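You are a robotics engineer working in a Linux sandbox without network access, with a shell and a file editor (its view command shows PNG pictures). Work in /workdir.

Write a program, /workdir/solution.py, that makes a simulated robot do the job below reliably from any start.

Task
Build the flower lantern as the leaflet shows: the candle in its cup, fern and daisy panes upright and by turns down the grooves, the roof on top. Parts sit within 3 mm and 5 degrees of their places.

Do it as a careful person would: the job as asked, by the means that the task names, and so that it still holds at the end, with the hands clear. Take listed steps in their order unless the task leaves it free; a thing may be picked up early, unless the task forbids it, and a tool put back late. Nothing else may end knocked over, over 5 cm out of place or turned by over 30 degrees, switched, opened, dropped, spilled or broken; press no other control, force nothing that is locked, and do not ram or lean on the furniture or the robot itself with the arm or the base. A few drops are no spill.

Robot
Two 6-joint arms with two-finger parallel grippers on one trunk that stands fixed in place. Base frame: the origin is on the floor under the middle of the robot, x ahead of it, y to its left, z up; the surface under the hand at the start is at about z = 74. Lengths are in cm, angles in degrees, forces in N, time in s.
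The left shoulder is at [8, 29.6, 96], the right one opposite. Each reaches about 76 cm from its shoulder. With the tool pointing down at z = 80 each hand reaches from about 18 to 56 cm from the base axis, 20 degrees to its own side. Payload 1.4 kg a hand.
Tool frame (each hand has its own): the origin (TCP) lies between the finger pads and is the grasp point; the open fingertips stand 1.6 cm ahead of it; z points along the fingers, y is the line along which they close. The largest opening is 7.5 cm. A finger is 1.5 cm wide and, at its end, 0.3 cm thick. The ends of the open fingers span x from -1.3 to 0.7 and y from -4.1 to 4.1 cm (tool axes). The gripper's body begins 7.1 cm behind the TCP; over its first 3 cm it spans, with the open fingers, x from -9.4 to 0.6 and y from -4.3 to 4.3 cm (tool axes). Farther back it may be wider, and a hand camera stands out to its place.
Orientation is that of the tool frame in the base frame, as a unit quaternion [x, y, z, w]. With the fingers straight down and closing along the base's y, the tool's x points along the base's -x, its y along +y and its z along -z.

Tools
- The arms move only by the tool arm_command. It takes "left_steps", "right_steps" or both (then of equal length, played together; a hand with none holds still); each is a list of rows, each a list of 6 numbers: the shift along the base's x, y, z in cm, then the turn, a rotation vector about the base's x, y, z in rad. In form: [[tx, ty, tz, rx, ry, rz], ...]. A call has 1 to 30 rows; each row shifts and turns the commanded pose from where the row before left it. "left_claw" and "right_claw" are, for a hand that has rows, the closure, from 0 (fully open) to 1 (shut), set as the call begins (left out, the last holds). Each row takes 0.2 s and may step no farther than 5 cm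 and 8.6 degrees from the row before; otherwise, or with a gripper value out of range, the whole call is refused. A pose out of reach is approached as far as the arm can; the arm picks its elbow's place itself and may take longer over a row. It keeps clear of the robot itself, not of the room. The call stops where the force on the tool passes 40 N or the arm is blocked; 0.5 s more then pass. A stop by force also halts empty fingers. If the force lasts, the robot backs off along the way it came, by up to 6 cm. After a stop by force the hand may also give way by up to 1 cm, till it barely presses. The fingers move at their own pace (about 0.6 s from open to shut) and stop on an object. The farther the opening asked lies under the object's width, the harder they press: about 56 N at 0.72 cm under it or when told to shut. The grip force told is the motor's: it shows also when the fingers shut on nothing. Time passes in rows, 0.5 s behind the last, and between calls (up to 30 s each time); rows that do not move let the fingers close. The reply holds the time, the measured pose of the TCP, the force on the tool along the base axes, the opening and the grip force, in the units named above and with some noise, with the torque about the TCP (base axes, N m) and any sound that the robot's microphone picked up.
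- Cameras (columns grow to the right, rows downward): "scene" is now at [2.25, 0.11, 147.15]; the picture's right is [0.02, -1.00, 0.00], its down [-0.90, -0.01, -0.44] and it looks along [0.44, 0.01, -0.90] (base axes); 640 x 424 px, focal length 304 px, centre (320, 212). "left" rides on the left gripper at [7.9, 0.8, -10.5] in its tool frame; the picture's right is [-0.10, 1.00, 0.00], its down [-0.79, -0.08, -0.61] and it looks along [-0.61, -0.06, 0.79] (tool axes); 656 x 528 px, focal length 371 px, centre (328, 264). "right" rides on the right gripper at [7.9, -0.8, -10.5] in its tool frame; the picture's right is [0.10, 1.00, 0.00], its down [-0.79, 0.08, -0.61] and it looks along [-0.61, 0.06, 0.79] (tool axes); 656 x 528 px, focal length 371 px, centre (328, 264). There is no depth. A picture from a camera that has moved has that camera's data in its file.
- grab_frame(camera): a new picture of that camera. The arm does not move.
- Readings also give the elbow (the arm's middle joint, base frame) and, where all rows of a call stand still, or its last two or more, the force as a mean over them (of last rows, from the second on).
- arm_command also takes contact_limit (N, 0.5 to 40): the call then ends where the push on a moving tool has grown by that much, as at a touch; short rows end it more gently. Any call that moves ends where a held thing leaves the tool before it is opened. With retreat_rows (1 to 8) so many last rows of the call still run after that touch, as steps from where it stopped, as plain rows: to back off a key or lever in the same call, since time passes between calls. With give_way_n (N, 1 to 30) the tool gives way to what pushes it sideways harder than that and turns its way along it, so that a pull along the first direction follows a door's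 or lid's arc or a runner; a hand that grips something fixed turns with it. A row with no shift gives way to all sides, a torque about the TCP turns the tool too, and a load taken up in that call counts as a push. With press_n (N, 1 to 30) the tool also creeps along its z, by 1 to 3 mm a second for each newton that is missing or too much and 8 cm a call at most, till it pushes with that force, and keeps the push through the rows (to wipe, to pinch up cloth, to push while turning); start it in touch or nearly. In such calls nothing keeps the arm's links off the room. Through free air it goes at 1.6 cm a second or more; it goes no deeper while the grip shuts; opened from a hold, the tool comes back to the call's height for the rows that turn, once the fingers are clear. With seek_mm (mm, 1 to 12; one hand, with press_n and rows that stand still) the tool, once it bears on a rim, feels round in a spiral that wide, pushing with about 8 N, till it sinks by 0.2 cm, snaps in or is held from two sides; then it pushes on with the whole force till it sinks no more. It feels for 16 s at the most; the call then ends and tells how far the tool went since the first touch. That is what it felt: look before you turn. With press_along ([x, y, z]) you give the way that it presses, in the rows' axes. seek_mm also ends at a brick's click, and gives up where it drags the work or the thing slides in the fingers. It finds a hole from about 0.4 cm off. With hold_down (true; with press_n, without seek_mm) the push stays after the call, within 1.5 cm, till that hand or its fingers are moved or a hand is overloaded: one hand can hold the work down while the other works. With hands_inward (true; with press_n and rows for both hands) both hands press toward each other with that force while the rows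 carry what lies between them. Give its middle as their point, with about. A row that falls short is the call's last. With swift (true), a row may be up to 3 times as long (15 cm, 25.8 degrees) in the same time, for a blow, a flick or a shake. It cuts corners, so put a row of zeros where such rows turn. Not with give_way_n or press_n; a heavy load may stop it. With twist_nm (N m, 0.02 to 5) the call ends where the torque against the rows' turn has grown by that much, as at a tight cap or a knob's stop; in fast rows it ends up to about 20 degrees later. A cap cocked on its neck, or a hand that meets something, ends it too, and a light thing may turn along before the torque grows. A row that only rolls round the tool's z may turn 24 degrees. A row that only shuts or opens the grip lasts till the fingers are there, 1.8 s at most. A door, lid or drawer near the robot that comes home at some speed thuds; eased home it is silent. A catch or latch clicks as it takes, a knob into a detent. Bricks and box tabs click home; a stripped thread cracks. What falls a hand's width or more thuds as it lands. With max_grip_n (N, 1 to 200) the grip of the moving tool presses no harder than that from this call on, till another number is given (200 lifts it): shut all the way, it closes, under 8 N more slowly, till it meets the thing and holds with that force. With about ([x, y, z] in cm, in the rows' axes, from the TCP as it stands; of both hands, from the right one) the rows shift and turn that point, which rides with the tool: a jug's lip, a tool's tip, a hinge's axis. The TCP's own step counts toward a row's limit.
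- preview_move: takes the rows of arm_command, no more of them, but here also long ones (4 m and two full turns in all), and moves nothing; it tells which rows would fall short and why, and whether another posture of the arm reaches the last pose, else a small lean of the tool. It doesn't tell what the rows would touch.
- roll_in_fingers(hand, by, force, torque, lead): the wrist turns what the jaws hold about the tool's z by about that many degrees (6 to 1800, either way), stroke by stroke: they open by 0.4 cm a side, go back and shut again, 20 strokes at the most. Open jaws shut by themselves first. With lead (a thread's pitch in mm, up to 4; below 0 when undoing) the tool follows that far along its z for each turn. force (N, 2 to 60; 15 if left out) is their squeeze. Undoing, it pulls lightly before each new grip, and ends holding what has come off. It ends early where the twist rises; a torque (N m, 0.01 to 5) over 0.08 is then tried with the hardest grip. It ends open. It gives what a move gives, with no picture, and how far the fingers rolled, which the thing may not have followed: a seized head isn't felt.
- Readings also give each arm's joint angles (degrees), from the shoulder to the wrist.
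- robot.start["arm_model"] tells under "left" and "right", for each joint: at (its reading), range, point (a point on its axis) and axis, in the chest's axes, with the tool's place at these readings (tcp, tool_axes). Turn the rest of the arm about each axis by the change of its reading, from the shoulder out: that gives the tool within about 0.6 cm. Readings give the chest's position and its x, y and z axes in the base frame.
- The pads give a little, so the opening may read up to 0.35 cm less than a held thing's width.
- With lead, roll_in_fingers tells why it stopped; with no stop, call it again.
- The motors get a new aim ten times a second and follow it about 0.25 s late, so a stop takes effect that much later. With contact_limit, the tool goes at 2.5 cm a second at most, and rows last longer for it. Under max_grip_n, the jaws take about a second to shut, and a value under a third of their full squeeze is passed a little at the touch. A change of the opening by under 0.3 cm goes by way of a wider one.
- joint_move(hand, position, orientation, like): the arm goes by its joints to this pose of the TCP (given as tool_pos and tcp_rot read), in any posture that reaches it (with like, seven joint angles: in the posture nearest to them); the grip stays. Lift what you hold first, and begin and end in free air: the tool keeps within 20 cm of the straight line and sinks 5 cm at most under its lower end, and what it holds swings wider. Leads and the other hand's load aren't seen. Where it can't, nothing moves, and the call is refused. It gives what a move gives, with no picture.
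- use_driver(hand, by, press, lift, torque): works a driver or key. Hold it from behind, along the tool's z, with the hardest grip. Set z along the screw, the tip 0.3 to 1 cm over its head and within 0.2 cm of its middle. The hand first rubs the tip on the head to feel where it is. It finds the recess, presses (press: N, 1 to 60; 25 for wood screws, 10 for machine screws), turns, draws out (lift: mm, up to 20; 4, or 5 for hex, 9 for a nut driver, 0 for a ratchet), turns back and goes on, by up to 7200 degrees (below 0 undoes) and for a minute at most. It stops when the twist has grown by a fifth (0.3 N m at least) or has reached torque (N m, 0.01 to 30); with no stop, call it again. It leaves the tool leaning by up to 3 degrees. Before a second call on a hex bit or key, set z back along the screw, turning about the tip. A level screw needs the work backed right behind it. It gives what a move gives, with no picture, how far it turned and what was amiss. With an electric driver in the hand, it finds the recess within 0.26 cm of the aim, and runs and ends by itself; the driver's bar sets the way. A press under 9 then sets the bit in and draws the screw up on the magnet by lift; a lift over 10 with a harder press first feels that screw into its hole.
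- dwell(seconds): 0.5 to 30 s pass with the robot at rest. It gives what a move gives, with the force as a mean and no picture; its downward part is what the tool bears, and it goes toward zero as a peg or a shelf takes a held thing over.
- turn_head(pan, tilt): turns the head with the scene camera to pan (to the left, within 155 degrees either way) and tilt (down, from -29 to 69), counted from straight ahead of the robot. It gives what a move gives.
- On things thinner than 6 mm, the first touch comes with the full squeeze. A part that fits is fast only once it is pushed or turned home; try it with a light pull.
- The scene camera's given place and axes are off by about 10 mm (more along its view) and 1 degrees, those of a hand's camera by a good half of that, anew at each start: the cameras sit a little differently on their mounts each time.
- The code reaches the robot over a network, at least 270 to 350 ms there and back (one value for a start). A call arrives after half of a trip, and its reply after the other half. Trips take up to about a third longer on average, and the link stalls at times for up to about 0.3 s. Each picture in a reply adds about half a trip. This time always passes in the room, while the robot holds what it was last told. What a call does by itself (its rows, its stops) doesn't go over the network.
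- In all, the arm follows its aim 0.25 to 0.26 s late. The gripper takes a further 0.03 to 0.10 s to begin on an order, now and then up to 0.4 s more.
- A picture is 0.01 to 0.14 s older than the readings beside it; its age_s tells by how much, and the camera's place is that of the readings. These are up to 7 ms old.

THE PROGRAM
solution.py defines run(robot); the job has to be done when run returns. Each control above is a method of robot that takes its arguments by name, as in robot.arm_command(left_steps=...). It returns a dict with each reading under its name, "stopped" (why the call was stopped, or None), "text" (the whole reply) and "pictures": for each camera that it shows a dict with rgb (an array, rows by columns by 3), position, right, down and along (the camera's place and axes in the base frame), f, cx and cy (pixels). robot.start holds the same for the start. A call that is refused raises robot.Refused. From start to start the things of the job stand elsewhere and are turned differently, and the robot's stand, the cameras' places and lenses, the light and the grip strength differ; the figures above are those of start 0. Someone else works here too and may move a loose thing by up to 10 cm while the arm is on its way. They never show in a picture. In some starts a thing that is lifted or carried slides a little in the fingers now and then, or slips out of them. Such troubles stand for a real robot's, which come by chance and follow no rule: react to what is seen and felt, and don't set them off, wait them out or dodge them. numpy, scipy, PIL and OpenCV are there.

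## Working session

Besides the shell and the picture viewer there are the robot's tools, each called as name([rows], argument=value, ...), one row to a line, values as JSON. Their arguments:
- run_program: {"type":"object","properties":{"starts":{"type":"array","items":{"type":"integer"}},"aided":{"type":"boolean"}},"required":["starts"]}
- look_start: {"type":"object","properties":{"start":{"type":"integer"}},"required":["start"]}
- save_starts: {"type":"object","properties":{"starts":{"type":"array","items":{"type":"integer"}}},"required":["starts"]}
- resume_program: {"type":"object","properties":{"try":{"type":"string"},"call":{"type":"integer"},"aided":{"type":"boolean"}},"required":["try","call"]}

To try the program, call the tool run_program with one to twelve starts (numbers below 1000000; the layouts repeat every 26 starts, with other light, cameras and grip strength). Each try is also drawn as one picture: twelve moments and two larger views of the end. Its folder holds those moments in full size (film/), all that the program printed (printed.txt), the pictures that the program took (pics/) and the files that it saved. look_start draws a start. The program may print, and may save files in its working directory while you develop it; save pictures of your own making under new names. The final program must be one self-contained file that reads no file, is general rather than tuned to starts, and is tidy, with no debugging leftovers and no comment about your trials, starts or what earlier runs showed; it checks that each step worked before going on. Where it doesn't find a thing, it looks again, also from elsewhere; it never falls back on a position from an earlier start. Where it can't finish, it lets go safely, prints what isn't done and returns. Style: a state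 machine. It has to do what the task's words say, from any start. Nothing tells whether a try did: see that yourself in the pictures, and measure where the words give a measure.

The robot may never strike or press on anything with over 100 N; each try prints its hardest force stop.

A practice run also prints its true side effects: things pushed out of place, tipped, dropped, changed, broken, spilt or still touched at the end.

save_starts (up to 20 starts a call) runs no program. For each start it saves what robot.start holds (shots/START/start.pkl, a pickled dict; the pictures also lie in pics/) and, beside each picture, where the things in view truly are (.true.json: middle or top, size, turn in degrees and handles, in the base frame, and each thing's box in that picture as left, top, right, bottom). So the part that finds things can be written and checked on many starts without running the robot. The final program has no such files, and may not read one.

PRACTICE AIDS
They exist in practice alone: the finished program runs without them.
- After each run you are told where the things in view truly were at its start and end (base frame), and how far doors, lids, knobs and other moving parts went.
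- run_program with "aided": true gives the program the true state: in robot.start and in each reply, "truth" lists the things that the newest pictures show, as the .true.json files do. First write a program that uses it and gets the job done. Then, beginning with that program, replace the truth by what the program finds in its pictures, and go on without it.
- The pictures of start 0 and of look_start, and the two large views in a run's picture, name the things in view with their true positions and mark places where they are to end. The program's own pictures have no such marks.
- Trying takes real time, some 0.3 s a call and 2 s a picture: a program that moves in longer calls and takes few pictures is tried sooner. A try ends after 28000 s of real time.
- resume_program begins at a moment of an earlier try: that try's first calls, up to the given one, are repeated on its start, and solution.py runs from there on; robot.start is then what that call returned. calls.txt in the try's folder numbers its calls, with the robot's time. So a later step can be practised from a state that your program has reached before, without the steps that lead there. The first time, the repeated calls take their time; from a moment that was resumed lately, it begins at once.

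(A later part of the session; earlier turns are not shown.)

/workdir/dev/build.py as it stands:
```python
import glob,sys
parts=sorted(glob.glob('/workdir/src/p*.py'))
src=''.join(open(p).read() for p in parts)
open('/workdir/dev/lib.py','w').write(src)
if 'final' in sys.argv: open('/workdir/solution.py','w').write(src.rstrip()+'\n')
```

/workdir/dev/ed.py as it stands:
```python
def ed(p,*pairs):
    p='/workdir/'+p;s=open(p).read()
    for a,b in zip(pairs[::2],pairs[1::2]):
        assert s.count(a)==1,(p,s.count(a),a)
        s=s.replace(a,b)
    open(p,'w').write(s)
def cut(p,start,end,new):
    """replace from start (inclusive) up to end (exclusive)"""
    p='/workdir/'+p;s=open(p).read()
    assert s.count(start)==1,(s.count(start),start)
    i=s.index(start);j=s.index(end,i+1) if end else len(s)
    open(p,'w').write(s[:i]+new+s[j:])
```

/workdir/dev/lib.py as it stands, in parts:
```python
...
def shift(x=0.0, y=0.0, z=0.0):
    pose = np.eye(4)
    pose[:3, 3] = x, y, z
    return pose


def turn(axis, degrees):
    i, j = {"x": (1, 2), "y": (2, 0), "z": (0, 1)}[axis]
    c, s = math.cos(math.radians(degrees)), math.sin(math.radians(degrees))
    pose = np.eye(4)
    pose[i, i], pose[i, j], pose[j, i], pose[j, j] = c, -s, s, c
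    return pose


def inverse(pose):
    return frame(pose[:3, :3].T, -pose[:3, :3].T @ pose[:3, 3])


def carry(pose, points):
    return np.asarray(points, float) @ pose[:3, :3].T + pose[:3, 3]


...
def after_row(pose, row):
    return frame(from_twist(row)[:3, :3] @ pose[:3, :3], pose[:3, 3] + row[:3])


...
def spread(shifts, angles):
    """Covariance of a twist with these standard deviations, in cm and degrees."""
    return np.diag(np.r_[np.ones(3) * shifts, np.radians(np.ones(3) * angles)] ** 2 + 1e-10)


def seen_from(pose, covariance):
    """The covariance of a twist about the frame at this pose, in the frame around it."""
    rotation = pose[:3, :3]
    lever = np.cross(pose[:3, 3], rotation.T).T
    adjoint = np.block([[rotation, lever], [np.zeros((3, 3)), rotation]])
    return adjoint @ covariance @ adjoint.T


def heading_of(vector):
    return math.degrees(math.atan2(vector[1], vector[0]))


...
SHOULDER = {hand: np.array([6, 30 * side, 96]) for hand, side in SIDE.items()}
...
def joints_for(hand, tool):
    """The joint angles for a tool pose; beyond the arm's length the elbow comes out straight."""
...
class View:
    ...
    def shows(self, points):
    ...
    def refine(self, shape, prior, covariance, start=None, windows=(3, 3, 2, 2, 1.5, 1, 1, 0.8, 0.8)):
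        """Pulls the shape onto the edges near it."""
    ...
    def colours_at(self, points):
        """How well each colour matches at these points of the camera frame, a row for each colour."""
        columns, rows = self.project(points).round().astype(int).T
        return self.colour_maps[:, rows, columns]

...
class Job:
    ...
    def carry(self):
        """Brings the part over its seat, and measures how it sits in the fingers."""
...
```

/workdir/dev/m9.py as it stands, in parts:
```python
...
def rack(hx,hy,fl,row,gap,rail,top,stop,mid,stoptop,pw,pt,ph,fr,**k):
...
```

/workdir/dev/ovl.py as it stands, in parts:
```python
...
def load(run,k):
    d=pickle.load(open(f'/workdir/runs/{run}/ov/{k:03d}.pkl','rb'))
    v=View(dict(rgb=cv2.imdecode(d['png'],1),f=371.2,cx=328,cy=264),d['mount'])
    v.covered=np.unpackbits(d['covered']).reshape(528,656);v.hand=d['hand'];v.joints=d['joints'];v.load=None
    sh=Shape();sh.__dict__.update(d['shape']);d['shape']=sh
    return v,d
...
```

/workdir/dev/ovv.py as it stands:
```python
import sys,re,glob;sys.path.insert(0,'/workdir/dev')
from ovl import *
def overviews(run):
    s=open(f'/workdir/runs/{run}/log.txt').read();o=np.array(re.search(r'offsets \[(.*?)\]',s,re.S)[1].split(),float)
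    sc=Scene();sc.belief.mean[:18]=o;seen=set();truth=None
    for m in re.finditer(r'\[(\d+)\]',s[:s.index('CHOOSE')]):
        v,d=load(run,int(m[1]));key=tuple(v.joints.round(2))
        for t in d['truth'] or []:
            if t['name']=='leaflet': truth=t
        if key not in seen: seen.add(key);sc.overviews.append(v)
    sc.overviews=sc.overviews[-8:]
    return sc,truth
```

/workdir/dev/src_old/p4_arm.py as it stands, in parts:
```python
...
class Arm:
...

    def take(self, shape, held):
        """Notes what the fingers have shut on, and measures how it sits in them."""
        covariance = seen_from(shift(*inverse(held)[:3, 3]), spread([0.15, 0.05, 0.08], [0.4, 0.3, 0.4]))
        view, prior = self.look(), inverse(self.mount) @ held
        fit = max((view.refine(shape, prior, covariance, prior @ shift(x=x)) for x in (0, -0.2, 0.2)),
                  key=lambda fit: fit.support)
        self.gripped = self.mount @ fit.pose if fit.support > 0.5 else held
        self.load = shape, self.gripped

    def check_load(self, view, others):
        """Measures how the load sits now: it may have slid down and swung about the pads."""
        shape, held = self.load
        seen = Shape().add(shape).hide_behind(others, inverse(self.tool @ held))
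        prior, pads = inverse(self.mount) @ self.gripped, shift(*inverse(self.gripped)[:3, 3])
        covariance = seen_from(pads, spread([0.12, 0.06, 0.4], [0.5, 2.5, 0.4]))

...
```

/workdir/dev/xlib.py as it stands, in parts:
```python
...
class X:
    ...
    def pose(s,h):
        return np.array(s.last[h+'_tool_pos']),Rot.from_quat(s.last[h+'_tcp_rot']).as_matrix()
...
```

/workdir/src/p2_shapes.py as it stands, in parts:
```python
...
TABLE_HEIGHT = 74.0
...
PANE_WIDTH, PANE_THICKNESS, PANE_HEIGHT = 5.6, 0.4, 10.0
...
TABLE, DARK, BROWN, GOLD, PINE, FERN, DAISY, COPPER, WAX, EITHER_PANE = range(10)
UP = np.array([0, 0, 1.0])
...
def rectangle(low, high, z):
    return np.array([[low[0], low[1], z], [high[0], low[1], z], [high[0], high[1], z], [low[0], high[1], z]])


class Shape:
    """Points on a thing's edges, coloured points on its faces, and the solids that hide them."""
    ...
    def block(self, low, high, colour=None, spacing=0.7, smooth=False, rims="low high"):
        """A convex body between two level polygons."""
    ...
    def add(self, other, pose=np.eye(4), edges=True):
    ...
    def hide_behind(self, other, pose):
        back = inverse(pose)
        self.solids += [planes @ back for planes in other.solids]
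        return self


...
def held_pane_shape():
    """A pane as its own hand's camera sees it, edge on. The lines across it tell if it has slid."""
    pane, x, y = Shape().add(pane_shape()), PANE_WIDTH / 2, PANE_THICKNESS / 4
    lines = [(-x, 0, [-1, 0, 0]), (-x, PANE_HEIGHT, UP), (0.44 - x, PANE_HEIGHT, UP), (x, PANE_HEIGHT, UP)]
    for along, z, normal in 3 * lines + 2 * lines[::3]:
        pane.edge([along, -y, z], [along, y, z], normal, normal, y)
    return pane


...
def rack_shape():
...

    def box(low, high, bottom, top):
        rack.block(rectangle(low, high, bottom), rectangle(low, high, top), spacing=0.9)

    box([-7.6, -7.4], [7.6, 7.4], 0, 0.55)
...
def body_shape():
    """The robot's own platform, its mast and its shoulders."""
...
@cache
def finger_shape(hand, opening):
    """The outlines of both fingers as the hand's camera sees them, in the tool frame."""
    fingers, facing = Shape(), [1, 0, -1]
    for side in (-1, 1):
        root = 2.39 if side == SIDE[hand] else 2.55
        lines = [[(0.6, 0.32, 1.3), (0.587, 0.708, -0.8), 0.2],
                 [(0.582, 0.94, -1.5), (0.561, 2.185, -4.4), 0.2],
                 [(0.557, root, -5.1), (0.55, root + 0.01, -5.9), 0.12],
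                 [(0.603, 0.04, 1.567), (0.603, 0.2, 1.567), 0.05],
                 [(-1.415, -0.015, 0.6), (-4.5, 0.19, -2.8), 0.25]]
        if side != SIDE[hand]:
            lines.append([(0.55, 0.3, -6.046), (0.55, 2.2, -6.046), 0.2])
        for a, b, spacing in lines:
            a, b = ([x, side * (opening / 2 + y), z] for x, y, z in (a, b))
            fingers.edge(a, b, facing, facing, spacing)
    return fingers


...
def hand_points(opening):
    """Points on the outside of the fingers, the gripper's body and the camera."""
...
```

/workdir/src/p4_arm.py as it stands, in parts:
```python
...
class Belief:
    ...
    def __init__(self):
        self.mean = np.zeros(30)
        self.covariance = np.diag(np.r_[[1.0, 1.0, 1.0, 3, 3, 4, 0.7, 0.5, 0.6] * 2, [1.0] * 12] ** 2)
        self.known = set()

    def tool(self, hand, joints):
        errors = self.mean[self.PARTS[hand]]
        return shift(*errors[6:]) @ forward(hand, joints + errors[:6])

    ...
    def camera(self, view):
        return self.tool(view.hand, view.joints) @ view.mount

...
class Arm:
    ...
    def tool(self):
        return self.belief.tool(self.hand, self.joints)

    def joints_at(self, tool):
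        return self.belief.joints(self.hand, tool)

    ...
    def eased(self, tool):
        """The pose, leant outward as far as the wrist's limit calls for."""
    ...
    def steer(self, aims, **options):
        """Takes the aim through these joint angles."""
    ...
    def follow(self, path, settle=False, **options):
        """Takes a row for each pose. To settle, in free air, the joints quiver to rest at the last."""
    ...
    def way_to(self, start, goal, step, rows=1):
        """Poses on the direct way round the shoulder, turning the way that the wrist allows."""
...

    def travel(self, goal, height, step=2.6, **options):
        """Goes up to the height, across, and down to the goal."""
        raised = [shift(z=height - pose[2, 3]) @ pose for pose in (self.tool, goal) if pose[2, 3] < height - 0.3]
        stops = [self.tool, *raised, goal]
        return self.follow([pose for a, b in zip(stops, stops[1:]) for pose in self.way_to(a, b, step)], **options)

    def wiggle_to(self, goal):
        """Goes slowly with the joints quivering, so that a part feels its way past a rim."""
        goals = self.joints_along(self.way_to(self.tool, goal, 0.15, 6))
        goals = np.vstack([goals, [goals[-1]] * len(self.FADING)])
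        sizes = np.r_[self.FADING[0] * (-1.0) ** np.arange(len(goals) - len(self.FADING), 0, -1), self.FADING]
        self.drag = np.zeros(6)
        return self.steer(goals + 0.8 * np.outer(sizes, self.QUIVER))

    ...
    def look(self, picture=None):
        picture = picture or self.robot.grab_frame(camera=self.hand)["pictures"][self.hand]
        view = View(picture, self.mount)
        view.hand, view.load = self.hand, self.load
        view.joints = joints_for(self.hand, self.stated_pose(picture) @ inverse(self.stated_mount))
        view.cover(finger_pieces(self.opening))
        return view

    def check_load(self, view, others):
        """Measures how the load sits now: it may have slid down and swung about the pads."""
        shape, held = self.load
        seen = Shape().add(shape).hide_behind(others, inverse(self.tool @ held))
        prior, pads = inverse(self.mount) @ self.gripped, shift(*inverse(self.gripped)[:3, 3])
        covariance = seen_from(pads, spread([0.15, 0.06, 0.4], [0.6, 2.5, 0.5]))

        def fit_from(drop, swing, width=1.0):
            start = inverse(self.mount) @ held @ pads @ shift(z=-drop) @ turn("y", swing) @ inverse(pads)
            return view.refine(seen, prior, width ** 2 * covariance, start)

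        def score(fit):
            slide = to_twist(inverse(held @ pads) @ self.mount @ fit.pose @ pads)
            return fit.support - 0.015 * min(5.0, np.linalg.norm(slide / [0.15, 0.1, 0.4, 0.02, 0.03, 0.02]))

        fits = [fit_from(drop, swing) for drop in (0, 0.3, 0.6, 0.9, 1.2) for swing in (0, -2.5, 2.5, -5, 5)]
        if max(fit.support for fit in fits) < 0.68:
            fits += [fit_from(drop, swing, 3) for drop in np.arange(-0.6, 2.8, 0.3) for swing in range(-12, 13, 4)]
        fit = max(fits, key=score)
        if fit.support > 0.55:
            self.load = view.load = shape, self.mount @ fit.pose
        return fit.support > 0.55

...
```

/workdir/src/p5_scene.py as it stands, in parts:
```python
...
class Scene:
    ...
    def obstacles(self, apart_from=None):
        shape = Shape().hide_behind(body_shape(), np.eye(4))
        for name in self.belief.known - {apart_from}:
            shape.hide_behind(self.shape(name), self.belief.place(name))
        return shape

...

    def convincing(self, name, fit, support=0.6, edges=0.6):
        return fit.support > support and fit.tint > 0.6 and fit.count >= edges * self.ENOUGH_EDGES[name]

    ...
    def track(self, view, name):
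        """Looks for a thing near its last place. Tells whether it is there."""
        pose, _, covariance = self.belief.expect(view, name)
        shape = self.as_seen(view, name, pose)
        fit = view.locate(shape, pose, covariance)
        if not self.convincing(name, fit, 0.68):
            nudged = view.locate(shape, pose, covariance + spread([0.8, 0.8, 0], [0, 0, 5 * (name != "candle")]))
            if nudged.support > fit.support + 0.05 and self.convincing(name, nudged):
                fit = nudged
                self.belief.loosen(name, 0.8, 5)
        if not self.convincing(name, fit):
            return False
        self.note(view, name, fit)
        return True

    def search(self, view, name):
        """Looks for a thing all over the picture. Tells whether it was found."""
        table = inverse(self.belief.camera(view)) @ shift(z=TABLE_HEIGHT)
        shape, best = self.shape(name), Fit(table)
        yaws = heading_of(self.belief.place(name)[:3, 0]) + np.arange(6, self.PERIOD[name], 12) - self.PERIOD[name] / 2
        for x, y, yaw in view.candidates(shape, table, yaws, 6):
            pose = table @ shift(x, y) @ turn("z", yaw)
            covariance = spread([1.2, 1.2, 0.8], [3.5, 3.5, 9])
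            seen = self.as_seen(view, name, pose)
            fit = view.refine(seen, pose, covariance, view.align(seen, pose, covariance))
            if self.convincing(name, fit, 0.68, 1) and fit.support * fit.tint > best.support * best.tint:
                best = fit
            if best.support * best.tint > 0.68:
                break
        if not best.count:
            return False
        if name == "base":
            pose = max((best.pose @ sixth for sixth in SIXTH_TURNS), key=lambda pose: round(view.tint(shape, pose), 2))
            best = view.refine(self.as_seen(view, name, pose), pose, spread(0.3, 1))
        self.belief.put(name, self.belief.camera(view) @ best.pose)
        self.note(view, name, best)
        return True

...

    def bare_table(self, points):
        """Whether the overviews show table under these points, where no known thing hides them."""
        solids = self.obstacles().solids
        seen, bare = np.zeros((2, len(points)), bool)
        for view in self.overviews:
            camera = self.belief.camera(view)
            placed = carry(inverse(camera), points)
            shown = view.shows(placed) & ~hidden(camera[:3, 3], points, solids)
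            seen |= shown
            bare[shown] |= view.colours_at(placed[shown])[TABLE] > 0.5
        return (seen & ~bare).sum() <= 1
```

View /tmp/a.png

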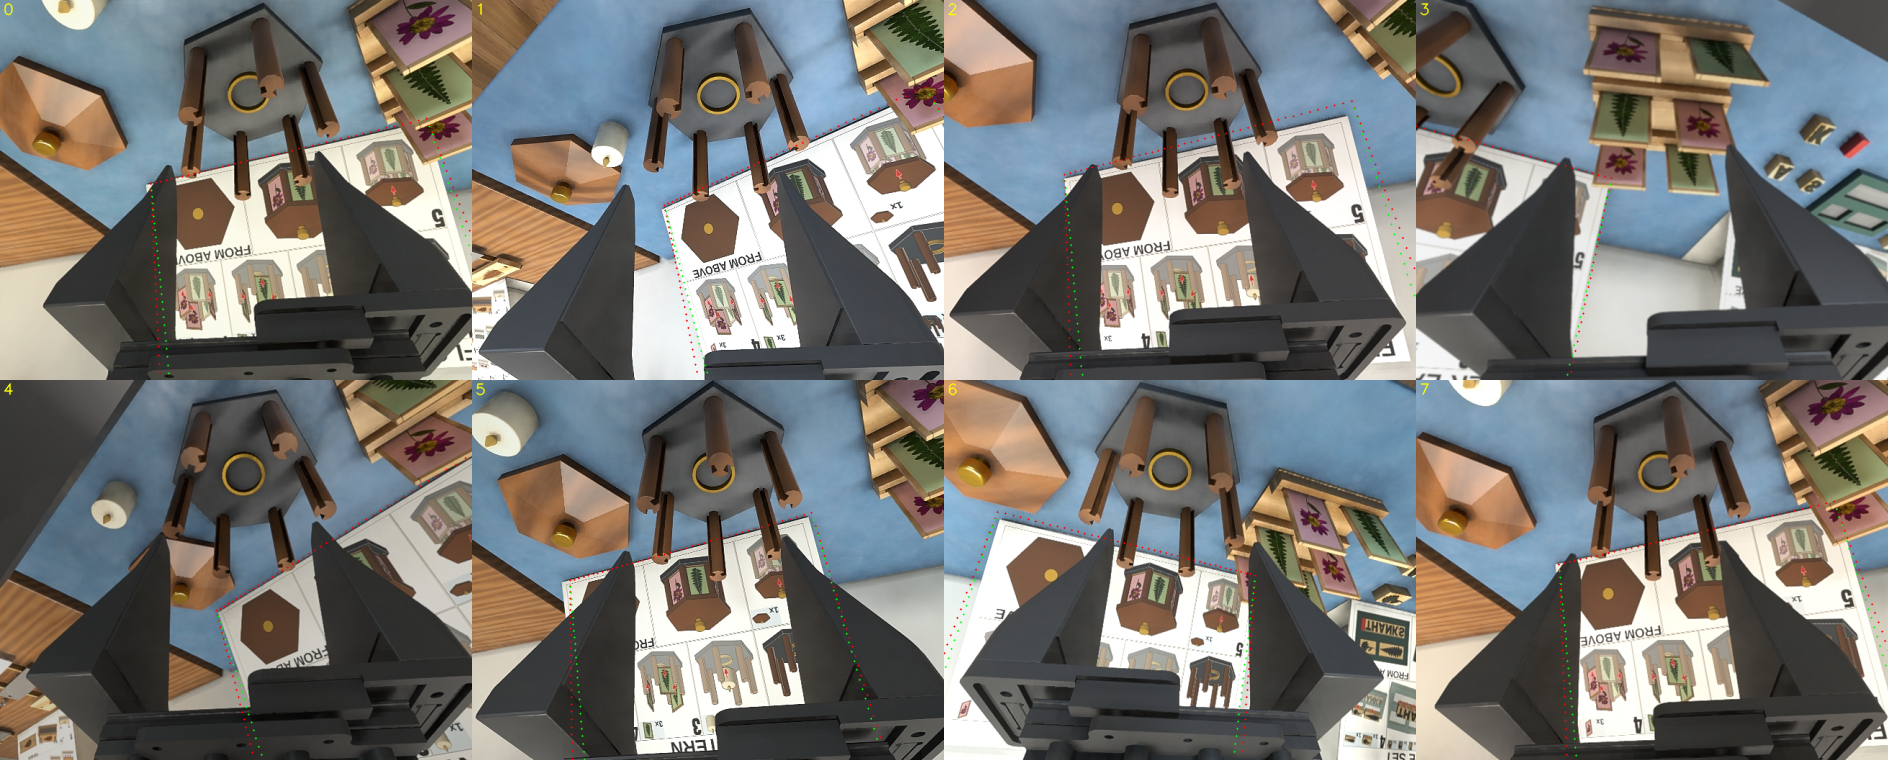

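```bash
cd /workdir/dev; export OMP_NUM_THREADS=1 OPENBLAS_NUM_THREADS=1; python3 - <<'E'
from ed import *
ed('src/p2_shapes.py',
"""    lines = [(-x, 0, [-1, 0, 0]), (-x, PANE_HEIGHT, UP), (0.44 - x, PANE_HEIGHT, UP), (x, PANE_HEIGHT, UP)]
    for along, z, normal in 3 * lines + 2 * lines[::3]:
""","""    lines = [(-x, 0, [-1, 0, 0]), *((along, PANE_HEIGHT, UP) for along in (-x, 0.44 - x, x - 0.44, x))]
    for along, z, normal in 4 * lines:
""",
"""    def box(low, high, bottom, top):
        rack.block(rectangle(low, high, bottom), rectangle(low, high, top), spacing=0.9)
""","""    def box(low, high, bottom, top):
        rack.block(rectangle(low, high, bottom), rectangle(low, high, top), spacing=0.9, smooth=True)
""",
'''@cache
def finger_shape(''','''def backdrop(distance, heading):
    """The room behind the face of the leaflets, whose foot is this far off; with 1 cm to spare."""
    plane = np.array([[-1, 0, 0, 1.0]]) @ inverse(turn("z", heading) @ shift(distance, 0, TABLE_HEIGHT) @ turn("y", 25))
    return plane * [1, 1, 1, 1] - [0, 0, 0, 2.0]


@cache
def finger_shape(''')
ed('src/p2_shapes.py','''    plane = np.array([[-1, 0, 0, 1.0]]) @ inverse(turn("z", heading) @ shift(distance, 0, TABLE_HEIGHT) @ turn("y", 25))
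    return plane * [1, 1, 1, 1] - [0, 0, 0, 2.0]
''','''    face = turn("z", heading) @ shift(distance - 1, 0, TABLE_HEIGHT) @ turn("y", 25)
    return -inverse(face)[:1]
''')
ed('src/p4_arm.py',"""        self.known = set()
""","""        self.known = set()
        self.backdrop = backdrop(90, 0)
""")
cut('src/p4_arm.py','    def travel(self','    def wiggle_to(','''    def drawn_back(self, tool):
        """The pose, shifted so far that neither the hand nor its load reaches the leaflets."""
        points, (normal, offset) = hand_points(7.5), np.split(self.belief.backdrop[0], [3])
        if self.load:
            points = np.vstack([points, carry(self.load[1], self.load[0].edges[:, 0])])
        depth = max(0.0, -(carry(tool, points) @ normal + offset).min())
        return self.eased(shift(*depth * normal[:2] / (normal[:2] @ normal[:2])) @ tool)

    def travel(self, goal, height, step=2.6, **options):
        """Goes up to the height, across, and down to the goal."""
        raised = [shift(z=height - pose[2, 3]) @ pose for pose in (self.tool, goal) if pose[2, 3] < height - 0.3]
        stops = [self.tool, *raised, goal]
        return self.follow([self.drawn_back(pose) for a, b in zip(stops, stops[1:]) for pose in self.way_to(a, b, step)],
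                           **options)

    def dipped(self, tool, depth):
        """The pose after the shoulder alone has lowered the tool by this much."""
        joints = self.joints_at(tool)
        joints[1] += math.degrees(depth / (math.dist(tool[:2, 3], SHOULDER[self.hand][:2]) - 2))
        return self.belief.tool(self.hand, joints)

    def dip(self, depth):
        """Lowers the tool by the shoulder alone, so that friction cannot lead it off its arc."""
        start = joints_for(self.hand, after_row(self.aim, -self.sag))
        change = self.joints_at(self.dipped(self.tool, depth))[1] - self.joints[1] + math.copysign(self.FRICTION[1], depth)
        return self.steer([start + [0, share * change, 0, 0, 0, 0] for share in np.linspace(0, 1, 7)[1:]])

''')
cut('src/p4_arm.py','    def check_load(self','        def fit_from(','''    def take(self, shape, held):
        """Measures where the fingers have shut on a part that still stands as it stood."""
        covariance = seen_from(shift(*inverse(held)[:3, 3]), spread([0.15, 0.06, 0.05], [0.6, 0.4, 0.5]))
        fit = self.look().refine(shape, inverse(self.mount) @ held, covariance)
        self.gripped = self.mount @ fit.pose if fit.support > 0.55 else held
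        self.load = shape, self.gripped

    def check_load(self, view, others):
        """Measures how the load sits now: it may have slid down and swung about the pads."""
        shape, held = self.load
        seen = Shape().add(shape).hide_behind(others, inverse(self.tool @ held))
        prior, pads = inverse(self.mount) @ self.gripped, shift(*inverse(self.gripped)[:3, 3])
        covariance = seen_from(pads, spread([0.05, 0.06, 0.4], [0.6, 2.5, 0.5]))

''')
ed('src/p5_scene.py',"""        shape = Shape().hide_behind(body_shape(), np.eye(4))
""","""        shape = Shape().hide_behind(body_shape(), np.eye(4))
        shape.solids.append(self.belief.backdrop)
""",
"support=0.6, edges=0.6):","support=0.5, edges=0.6):",
"if not self.convincing(name, fit, 0.68):","if not self.convincing(name, fit, 0.62):",
"if self.convincing(name, fit, 0.68, 1) and","if self.convincing(name, fit, 0.62, 1) and",
'''    def bare_table(self, points):''','''    def find_backdrop(self):
        """Finds the line along which the overviews show the table meeting the leaflets' white foot."""
        distances, headings = np.arange(30, 85, 0.5), np.arange(-60, 61, 2.0)
        grid = np.stack(np.meshgrid(distances, np.arange(-50, 50.0), TABLE_HEIGHT, indexing="ij"), -1).reshape(-1, 3)
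        lengths = np.zeros((len(headings), len(distances) - 3))
        for view, (k, heading) in itertools.product(self.overviews, enumerate(headings)):
            points = carry(inverse(self.belief.camera(view)) @ turn("z", heading), grid)
            shown, colours = view.shows(points), np.zeros((2, len(points)))
            colours[:, shown] = view.colours_at(points[shown])[[TABLE, WAX]] > 0.5
            table, paper = colours.reshape(2, len(distances), -1)
            lengths[k] += (table[:-3] * paper[3:]).sum(1)
        best = lengths.max(1).argmax()
        if lengths.max() > 20:
            nearest = (lengths[best] > 0.6 * lengths.max()).argmax()
            self.belief.backdrop = backdrop(distances[nearest] + 1, headings[best])

    def bare_table(self, points):''')
E
python3 build.py; cat > /tmp/t.py <<'E'
import sys;sys.path.insert(0,'/workdir/dev')
from ovv import *
for run in ('018_start2','018_start5','018_start11','018_start15','019_start19','019_start20','019_start23','019_start28'):
    sc,t=overviews(run);L=shift(*t['centre'][:2],74)@turn('z',t['yaw']+90);t0=time.time()
    sc.find_backdrop();b=sc.belief.backdrop[0]
    print(run,len(sc.overviews),heading_of(-b[:2]).__round__(0),t['yaw']+90,carry(L,[[-9.65,y,0] for y in(-21,0,21)])@b[:3]+b[3],time.time()-t0)
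E
python3 /tmp/t.py
```

```text
018_start2 5 0.0 0.0 [-0.95 -0.95 -0.95] 1.4732437133789062
018_start5 7 0.0 0.0 [-0.95 -0.95 -0.95] 1.677736759185791
018_start11 8 0.0 1.0 [-0.11  0.23  0.56] 1.7157373428344727
018_start15 8 0.0 0.0 [-0.95 -0.95 -0.95] 1.905571699142456
019_start19 8 0.0 0.0 [-0.95 -0.95 -0.95] 1.7689642906188965
019_start20 6 2.0 2.0 [-1.15 -1.15 -1.15] 1.418776273727417
019_start23 5 44.0 44.0 [-0.43 -0.43 -0.43] 1.4419746398925781
019_start28 5 -2.0 0.0 [-1.94 -1.28 -0.62] 1.2649412155151367
```

```bash
cd /workdir && ls src dev && wc -l src/* && cat src/p7_job.py
```

```text
dev:
__pycache__
build.py
devlog.py
ed.py
kin.py
kin0.py
lib.py
m1.py
m10.py
m11.py
m12.py
m13.py
m14.py
m15.py
m16.py
m17.py
m18.py
m19.py
m2.py
m20.py
m21.py
m22.py
m23.py
m3.py
m4.py
m5.py
m6.py
m7.py
m8.py
m9.py
mk.sh
ovl.py
ovv.py
show.py
src_old
sumry.py
t1.py
t2.py
t3.py
t4.py
t4r.py
t5.py
t6.py
t7.py
tl.py
v0.py
xlib.py

src:
p1_geometry.py
p2_shapes.py
p3_vision.py
p4_arm.py
p5_scene.py
p6_plan.py
p7_job.py
  144 src/p1_geometry.py
  251 src/p2_shapes.py
  241 src/p3_vision.py
  269 src/p4_arm.py
  159 src/p5_scene.py
  235 src/p6_plan.py
  424 src/p7_job.py
 1723 total
# ----------------------------------------------------------------------- state machine

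CLEAR = 88.5        # what the hand carries, or its fingertips, pass over the things at this height
TOUCH = 14.0        # a push of so many newtons ends a move toward the work
LOOKOUTS = [[(28, 18, -5), (29, 27, -75)], [(34, 26, 15), (36, 10, -25)], [(27, 12, -50), (34, 8, 60), (30, 36, -40)]]
BIASES = [(0, 0), (0, 0), (0, 1), (0, -1), (1, 0), (-1, 0), (0, 0), (1, 1), (-1, -1), (1, -1), (-1, 1), (0, 2), (0, -2)]
PATIENCE = 40


class Job:
    """Each state does one step, checks it, and returns the next state."""

    def __init__(self, robot):
        self.robot = robot
        self.scene = Scene()
        self.belief = self.scene.belief
        self.arms = {hand: Arm(robot, hand, self.belief) for hand in SIDE}
        self.planner = Planner(self.scene, self.arms)
        self.busy = None                # the arm that is over the work; the other is parked
        self.plan = None
        self.resume = self.sort_panes   # the state to go on with after a survey
        self.misses = 0                 # how often the part in the hand has not gone in
        self.base_moves = 0
        self.setbacks = 0
        self.trouble = None             # why the job is being given up

    def run(self):
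        state = self.wake
        while state:
            state = state()

    # --- helpers

    def name_of(self, key):
        return {FERN: "fern pane", DAISY: "daisy pane"}.get(self.scene.kinds[key], "pane") if key in range(6) else key

    def setback(self, trouble, state, weight=1):
        print(f"{trouble[0].upper()}{trouble[1:]}.")
        self.setbacks += weight
        return state if self.setbacks <= PATIENCE else self.give_up(trouble)

    def give_up(self, trouble):
        """The state that lets go safely: what the hand holds is put back first."""
        first_time, self.trouble, self.setbacks = not self.trouble, self.trouble or trouble, PATIENCE - 6
        if not (self.plan and self.plan.arm.load):
            return self.finish
        if not first_time:
            self.belief.known.discard("rack")
        return self.put_back

    def lost(self, name, resume):
        self.belief.known.discard(name)
        self.resume = resume
        return self.setback(f"the {name} is not where it was", self.survey)

    def height_for(self, arm):
        hanging = -arm.load[1][:3, 3] @ arm.load[1][:3, 2] if arm.load else 2.2
        return CLEAR + hanging + 3 * (self.scene.rests.get("roof", [None])[0] == "base")

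    def go(self, arm, goal, **options):
        if self.busy not in (None, arm):
            self.park(self.busy)
        self.busy = arm
        return arm.travel(arm.eased(goal), self.height_for(arm), **options)

    def park(self, arm):
        side = SIDE[arm.hand]
        arm.travel(arm.eased(tool_at((24, 50 * side, 103), 40 * side, 15)), self.height_for(arm) + 4)

    def rise(self, arm, by=0.0):
        arm.move(arm.eased(shift(z=max(by, self.height_for(arm) - arm.tool[2, 3])) @ arm.tool))

    def look_at(self, arm, name, distance=30.0, **options):
        point = carry(self.belief.place(name), [0, 0, 4])
        self.go(arm, self.planner.viewpoint(arm, point, distance, self.height_for(arm) + 3, **options))
        return arm.look()

    def arms_by_nearness(self, name):
        y = self.belief.place(name)[1, 3]
        return sorted(self.arms.values(), key=lambda arm: -SIDE[arm.hand] * y)

    def take_stock(self, view):
        """Follows the known things that a picture shows, and searches it for the others."""
        scene, known = self.scene, self.belief.known
        for name in scene.needed():
            if name in known:
                if scene.in_sight(view, name) and not scene.track(view, name):
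                    scene.search(view, name)
            elif name != "candle" or known:
                scene.search(view, name)
        scene.overviews = scene.overviews[-7:] + [view]

    def missing(self):
        return [name for name in self.scene.needed() if name not in self.belief.known]

    def holding(self):
        return self.plan.arm.opening > 0.4 * self.plan.part.width

    def let_go(self):
        arm, part = self.plan.arm, self.plan.part
        arm.open_to(part.width + (1.0 if part is CANDLE else 1.8))
        arm.load = None
        self.rise(arm, part.above + 2.5)

    def grip_pose(self):
        return self.scene.seen_at(self.plan.source) @ self.plan.pickup @ self.plan.grip

    def seat(self):
        """Where the part is to rest; after a miss, a little beside that."""
        bias = 1.6 * np.multiply(BIASES[self.misses], self.plan.part.play)
        return self.scene.seen_at(self.plan.target) @ self.plan.seat @ shift(*bias)

    def seat_pose(self, height, aside=(0, 0)):
        """The tool's pose with the part this high over its seat."""
        return self.seat() @ shift(*aside, height) @ inverse(self.plan.arm.load[1])

    def off_seat(self):
        """The part's place, seen from its seat."""
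        return (inverse(self.seat()) @ self.plan.arm.tool @ self.plan.arm.load[1])[:3, 3]

    def mouth(self):
        return POCKET_DEPTH if self.plan.target == "rack" else self.plan.part.mouth

    # --- finding the parts

    def wake(self):
        for arm in sorted(self.arms.values(), key=lambda arm: SIDE[arm.hand] * arm.tool[1, 3]):
            found = arm.calibrate(self.robot.start["pictures"][arm.hand])
            self.park(arm)
            if not (found or arm.calibrate()):
                print(f"The {arm.hand} camera does not show its fingers well; its stated place is used.")
        return self.survey

    def survey(self):
        """Looks about, from more and more places, until all that is needed is found."""
        if self.busy:
            self.take_stock(self.look_at(self.busy, self.missing()[0], 36))
        for lookouts in LOOKOUTS:
            for arm in sorted(self.arms.values(), key=lambda arm: arm is not self.busy):
                for x, y, heading in lookouts:
                    if not self.missing():
                        return self.resume
                    side = SIDE[arm.hand]
                    self.go(arm, tool_at((x, y * side, 102), heading * side, 12))
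                    self.take_stock(arm.look())
        if self.missing():
            return self.setback(f"the {self.missing()[0]} is nowhere to be seen", self.survey, PATIENCE // 2)
        return self.resume

    def sort_panes(self):
        """Looks at the base from two sides with each arm, and at the rack until every pane is told."""
        scene = self.scene
        scene.sort_panes()
        for arm in self.arms_by_nearness("rack")[::-1]:
            for swing in (-25, 25):
                self.take_stock(self.look_at(arm, "base", swing=swing))
                scene.sort_panes()
        for swing, tilt in ((0, 25), (35, 25), (-35, 25), (60, 15), (-60, 15), (0, 40)):
            if EITHER_PANE in scene.kinds:
                self.take_stock(self.look_at(self.busy, "rack", swing=swing, tilt=tilt))
                scene.sort_panes()
        if scene.kinds.count(FERN) == scene.kinds.count(DAISY) == 3:
            return self.choose
        scene.kinds = [EITHER_PANE] * 6
        self.setbacks += 8
        return self.lost("rack", self.sort_panes)

    # --- taking a part

    def choose(self):
        """Plans the next part's transfer, or first a move of the base to within reach."""
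        if self.trouble or len(self.scene.seated) == 8:
            return self.finish
        pickups = self.planner.all_pickups()
        plans = self.planner.schedule(self.belief.place("base"), pickups)
        self.plan = min(plans, key=lambda plan: plan.source != "base")
        soon = [self.plan] if self.plan.part is CANDLE or self.base_moves > 1 else plans
        if self.plan.source == "candle" and best_of(pickups["candle"]).margin < SAFE:
            self.plan = best_of([self.plan, self.planner.candle_move()])
            self.setbacks += 2
        elif worth(soon)[0] < (SAFE if self.base_moves < 2 else USABLE) and self.plan.source != "base":
            self.plan = self.planner.base_move(pickups) or self.plan
        if self.plan.margin < USABLE:
            self.belief.known.discard(self.plan.source)
            self.resume = self.choose
            return self.setback(f"the {self.name_of(self.plan.key)} or its seat is out of reach", self.survey, 10)
        return self.approach

    def approach(self):
        plan, scene = self.plan, self.scene
        arm, above = plan.arm, plan.part.above
        grip = self.belief.place(plan.source) @ plan.pickup @ plan.grip
        self.planner.failed.append((arm, grip))
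        arm.open_to(plan.part.opening)
        self.go(arm, shift(z=above + 3.5) @ grip, settle=True)
        if not scene.track(arm.look(), plan.source):
            return self.lost(plan.source, self.choose)
        for _ in range(3):
            arm.move(shift(z=above) @ self.grip_pose(), settle=True)
            if not scene.track(arm.look(), plan.source):
                return self.lost(plan.source, self.choose)
            if near(arm.tool, shift(z=above) @ self.grip_pose(), 0.5, 2.5):
                return self.grasp
        return self.setback(f"the hand does not come to rest over the {self.name_of(plan.key)}", self.review)

    def grasp(self):
        plan = self.plan
        arm, part = plan.arm, plan.part
        descended = arm.move(shift(z=0.5) @ self.grip_pose(), 0.5, contact_limit=TOUCH)
        for _ in range(2):
            if not (descended and arm.move(self.grip_pose(), settle=True) and self.scene.track(arm.look(), plan.source)):
                break
            off = to_twist(inverse(self.grip_pose()) @ arm.tool)
            if np.linalg.norm(off[:3]) < 0.3:
                arm.open_to(0)
                if abs(arm.opening + 0.12 - part.width) > min(0.3, 0.45 * part.width):
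                    break
                arm.gripped = inverse(plan.grip @ from_twist(off * [1, 0, 1, 0, 1, 0]))
                arm.load = part.shape, arm.gripped
                self.planner.failed.pop()
                return self.set_down if part is BASE else self.lift
        arm.open_to(part.opening)
        self.rise(arm, part.above + 3)
        return self.setback(f"the grip on the {self.name_of(plan.key)} missed", self.review)

    def review(self):
        """Looks whether other things have come to stand in the way."""
        self.take_stock(self.look_at(self.plan.arm, self.plan.source, 36))
        return self.choose

    def lift(self):
        plan = self.plan
        del self.scene.rests[plan.key]
        self.belief.known.discard(plan.key)
        self.misses = 0
        plan.arm.move(shift(z=2.5) @ plan.arm.tool, 0.8)
        if not self.holding():
            return self.dropped
        return self.carry if plan.target == "base" else self.put_back

    # --- setting it in

    def carry(self):
        """Brings the part over its seat, and measures how it sits in the fingers."""
        plan, scene = self.plan, self.scene
        arm = plan.arm
        height = POST_TOP + (3.2 if plan.part is ROOF else 2.3) - plan.seat[2, 3]
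        over = shift(z=height) @ self.belief.place(plan.target) @ plan.seat @ inverse(arm.load[1])
        if plan.part is ROOF:
            over = max((over @ shift(y=15 * side) for side in (-1, 1)), key=lambda tool: self.outlook(arm, tool))
        self.go(arm, over, settle=True)
        if not self.holding():
            return self.dropped
        view = arm.look()
        if not arm.check_load(view, scene.obstacles()):
            return self.setback(f"the {self.name_of(plan.key)} has shifted in the fingers", self.put_back, 10)
        if not scene.track(view, plan.target):
            return self.lost(plan.target, self.reseat)
        if arm.margin(self.seat_pose(0.2)) < 0:
            return self.setback(f"the seat of the {self.name_of(plan.key)} is out of reach", self.reseat)
        return self.line_up

    def outlook(self, arm, tool):
        """How good a pose is for seeing the base past the roof in the hand."""
        camera = arm.eased(tool) @ arm.mount
        points = carry(self.belief.place("base"), base_shape().edges[::5, 0])
        placed = carry(inverse(camera), points)
        in_frame = (abs(placed[:, :2]) < placed[:, 2:] * [0.85, 0.68]).all(1)
        solids = Shape().hide_behind(arm.load[0], tool @ arm.load[1]).solids
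        return (in_frame & ~hidden(camera[:3, 3], points, solids)).mean() + min(arm.margin(tool), 0) / 20

    def line_up(self):
        """Brings the part to rest just over what guides it."""
        plan, last = self.plan, self.mouth() + 0.8
        arm, height = plan.arm, self.off_seat()[2]
        heights = [height] if plan.part is ROOF else np.arange(last, height - 1, 5)[::-1]
        for height in (*heights, last, last):
            if near(arm.tool, self.seat_pose(last), 0.15, 1):
                break
            arrived = arm.move(self.seat_pose(height), 0.9, settle=True)
            if not self.holding():
                return self.dropped
            if not arrived:
                return self.withdraw
            if plan.part is not ROOF and not self.scene.track(arm.look(), plan.target):
                self.rise(arm)
                return self.lost(plan.target, self.reseat)
        return self.enter

    def enter(self):
        """Works the part in. Where it bears on the rim and skids aside, it is slid back."""
        mouth, aside = self.mouth(), np.zeros(2)
        for _ in range(3):
            self.plan.arm.wiggle_to(self.seat_pose(mouth - 0.7, aside))
            if not self.holding():
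                return self.dropped
            off = self.off_seat()
            if np.hypot(*off[:2]) > 0.8:
                break
            if off[2] < mouth - 0.3:
                return self.lower
            aside = np.clip(aside - off[:2], -0.6, 0.6)
        return self.withdraw

    def lower(self):
        """Slides the part down until it rests, and lets go."""
        arm, before = self.plan.arm, math.inf
        while 0.2 < (left := self.off_seat()[2]) < before - 0.15 and self.holding():
            arm.move(self.seat_pose(max(left - 3.5, -0.25)), 0.5, contact_limit=TOUCH)
            before = left
        if left > 1.5 and self.holding():
            return self.withdraw
        self.let_go()
        return self.verify

    def withdraw(self):
        self.rise(self.plan.arm)
        self.misses += 1
        if self.misses < len(BIASES):
            return self.carry
        return self.setback(f"the {self.name_of(self.plan.key)} does not go in", self.put_back, 10)

    def reseat(self):
        """Finds the part in the hand a seat within reach; else it is put back."""
        if self.plan.target != "base":
            return self.put_back
        self.plan = self.planner.reseat(self.plan)
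        return self.carry if self.plan.margin > USABLE else self.put_back

    def put_back(self):
        self.plan, self.misses = self.planner.put_back(self.plan), 0
        return self.set_down if self.plan.target == "table" else self.carry

    def set_down(self):
        """Sets what the hand holds on the table, and lets go only where it has come down."""
        plan = self.plan
        arm, place = plan.arm, shift(z=TABLE_HEIGHT) @ plan.seat
        over, measured = shift(z=3) @ place @ inverse(arm.load[1]), True
        if plan.part is BASE:
            self.base_moves += 1
            arm.travel(over, over[2, 3] + 0.5, 0.6)
        elif self.go(arm, over, settle=True) and self.holding():
            measured = arm.check_load(arm.look(), self.scene.obstacles())
        if self.holding():
            arm.move(shift(z=-0.3) @ place @ inverse(arm.load[1]), 0.25, contact_limit=TOUCH)
        place = arm.tool @ arm.load[1]
        if self.holding() and measured and place[2, 3] > TABLE_HEIGHT + 0.6 and len(self.planner.blocked) < 6:
            self.planner.blocked.append(place @ inverse(plan.pickup) if plan.part is BASE else place)
            self.rise(arm, 3)
            return self.setback(f"the {self.name_of(plan.key)} does not come down on the table", self.put_back)
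        self.let_go()
        if plan.part is PANE:
            return self.give_up("the rack cannot take the pane back")
        if plan.part is BASE:
            place = place @ inverse(plan.pickup)
        else:
            self.scene.rests[plan.key] = plan.key, np.eye(4)
        self.belief.put(plan.key, place, 0.6, 4)
        if self.scene.track(self.look_at(arm, plan.key), plan.key):
            return self.choose
        return self.lost(plan.key, self.choose)

    # --- checking

    def sighted(self, thing, pose):
        """Looks, from up to three sides, how the part rests on a thing where it should have this pose."""
        plan, scene = self.plan, self.scene
        shape = pane_shape(scene.kinds[plan.key]) if plan.part is PANE else plan.part.shape
        placed = self.belief.place(thing) @ pose
        edge_on = heading_of(placed[:3, 0]) - heading_of(placed[:3, 3] - SHOULDER[plan.arm.hand])
        swings = sorted((0, -35, 35), key=lambda swing: plan.part is PANE and abs(wrap(swing - edge_on, 180)) < 30)
        scene.rests[plan.key], found = (thing, pose), None
        self.belief.loosen(thing, 0.2, 1)
        for swing in swings:
            view = self.look_at(plan.arm, thing, swing=swing, tilt=25 if plan.part is ROOF else 15)
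            if scene.track(view, thing) or scene.search(view, thing):
                rest = scene.find_part(view, thing, plan.key, shape)
                found = found if rest is None else rest
                if rest is not None and self.in_place(rest, pose):
                    return rest
        return found

    def in_place(self, rest, seat):
        off = inverse(seat) @ rest
        return abs(off[2, 3]) < 0.25 and np.hypot(*off[:2, 3]) < 0.4 and lean_of(off) < (2 if self.plan.part is ROOF else 4)

    def verify(self):
        """Looks whether the part sits in its seat; one that is askew will be taken again."""
        plan, scene = self.plan, self.scene
        rest = self.sighted(plan.target, plan.seat)
        if rest is None:
            return self.seek
        if plan.target == "base" and self.in_place(rest, plan.seat):
            scene.seated[plan.key] = plan.groove
            return self.choose
        scene.rests[plan.key] = plan.target, rest
        return self.setback(f"the {self.name_of(plan.key)} is not yet in its place", self.choose, 3)

    def dropped(self):
        self.let_go()
        return self.setback(f"the {self.name_of(self.plan.key)} has slipped out of the fingers",
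                            self.seek if self.plan.target == "table" else self.verify)

    def seek(self):
        """Looks for a part that is not in its seat."""
        plan, scene = self.plan, self.scene
        if plan.part is not PANE:
            scene.rests[plan.key] = plan.key, np.eye(4)
            return self.lost(plan.key, self.choose)
        rest = self.sighted(plan.source, plan.pickup)
        if rest is None:
            del scene.rests[plan.key]
            return self.give_up(f"the {self.name_of(plan.key)} is not to be found")
        return self.choose

    def finish(self):
        if self.busy:
            self.park(self.busy)
        undone = [self.name_of(key) for key in PARTS if key != "base" and key not in self.scene.seated]
        print(f"Not done, as {self.trouble}. Not in place: {', '.join(undone)}." if undone else "The lantern is built.")


def run(robot):
    Job(robot).run()
```

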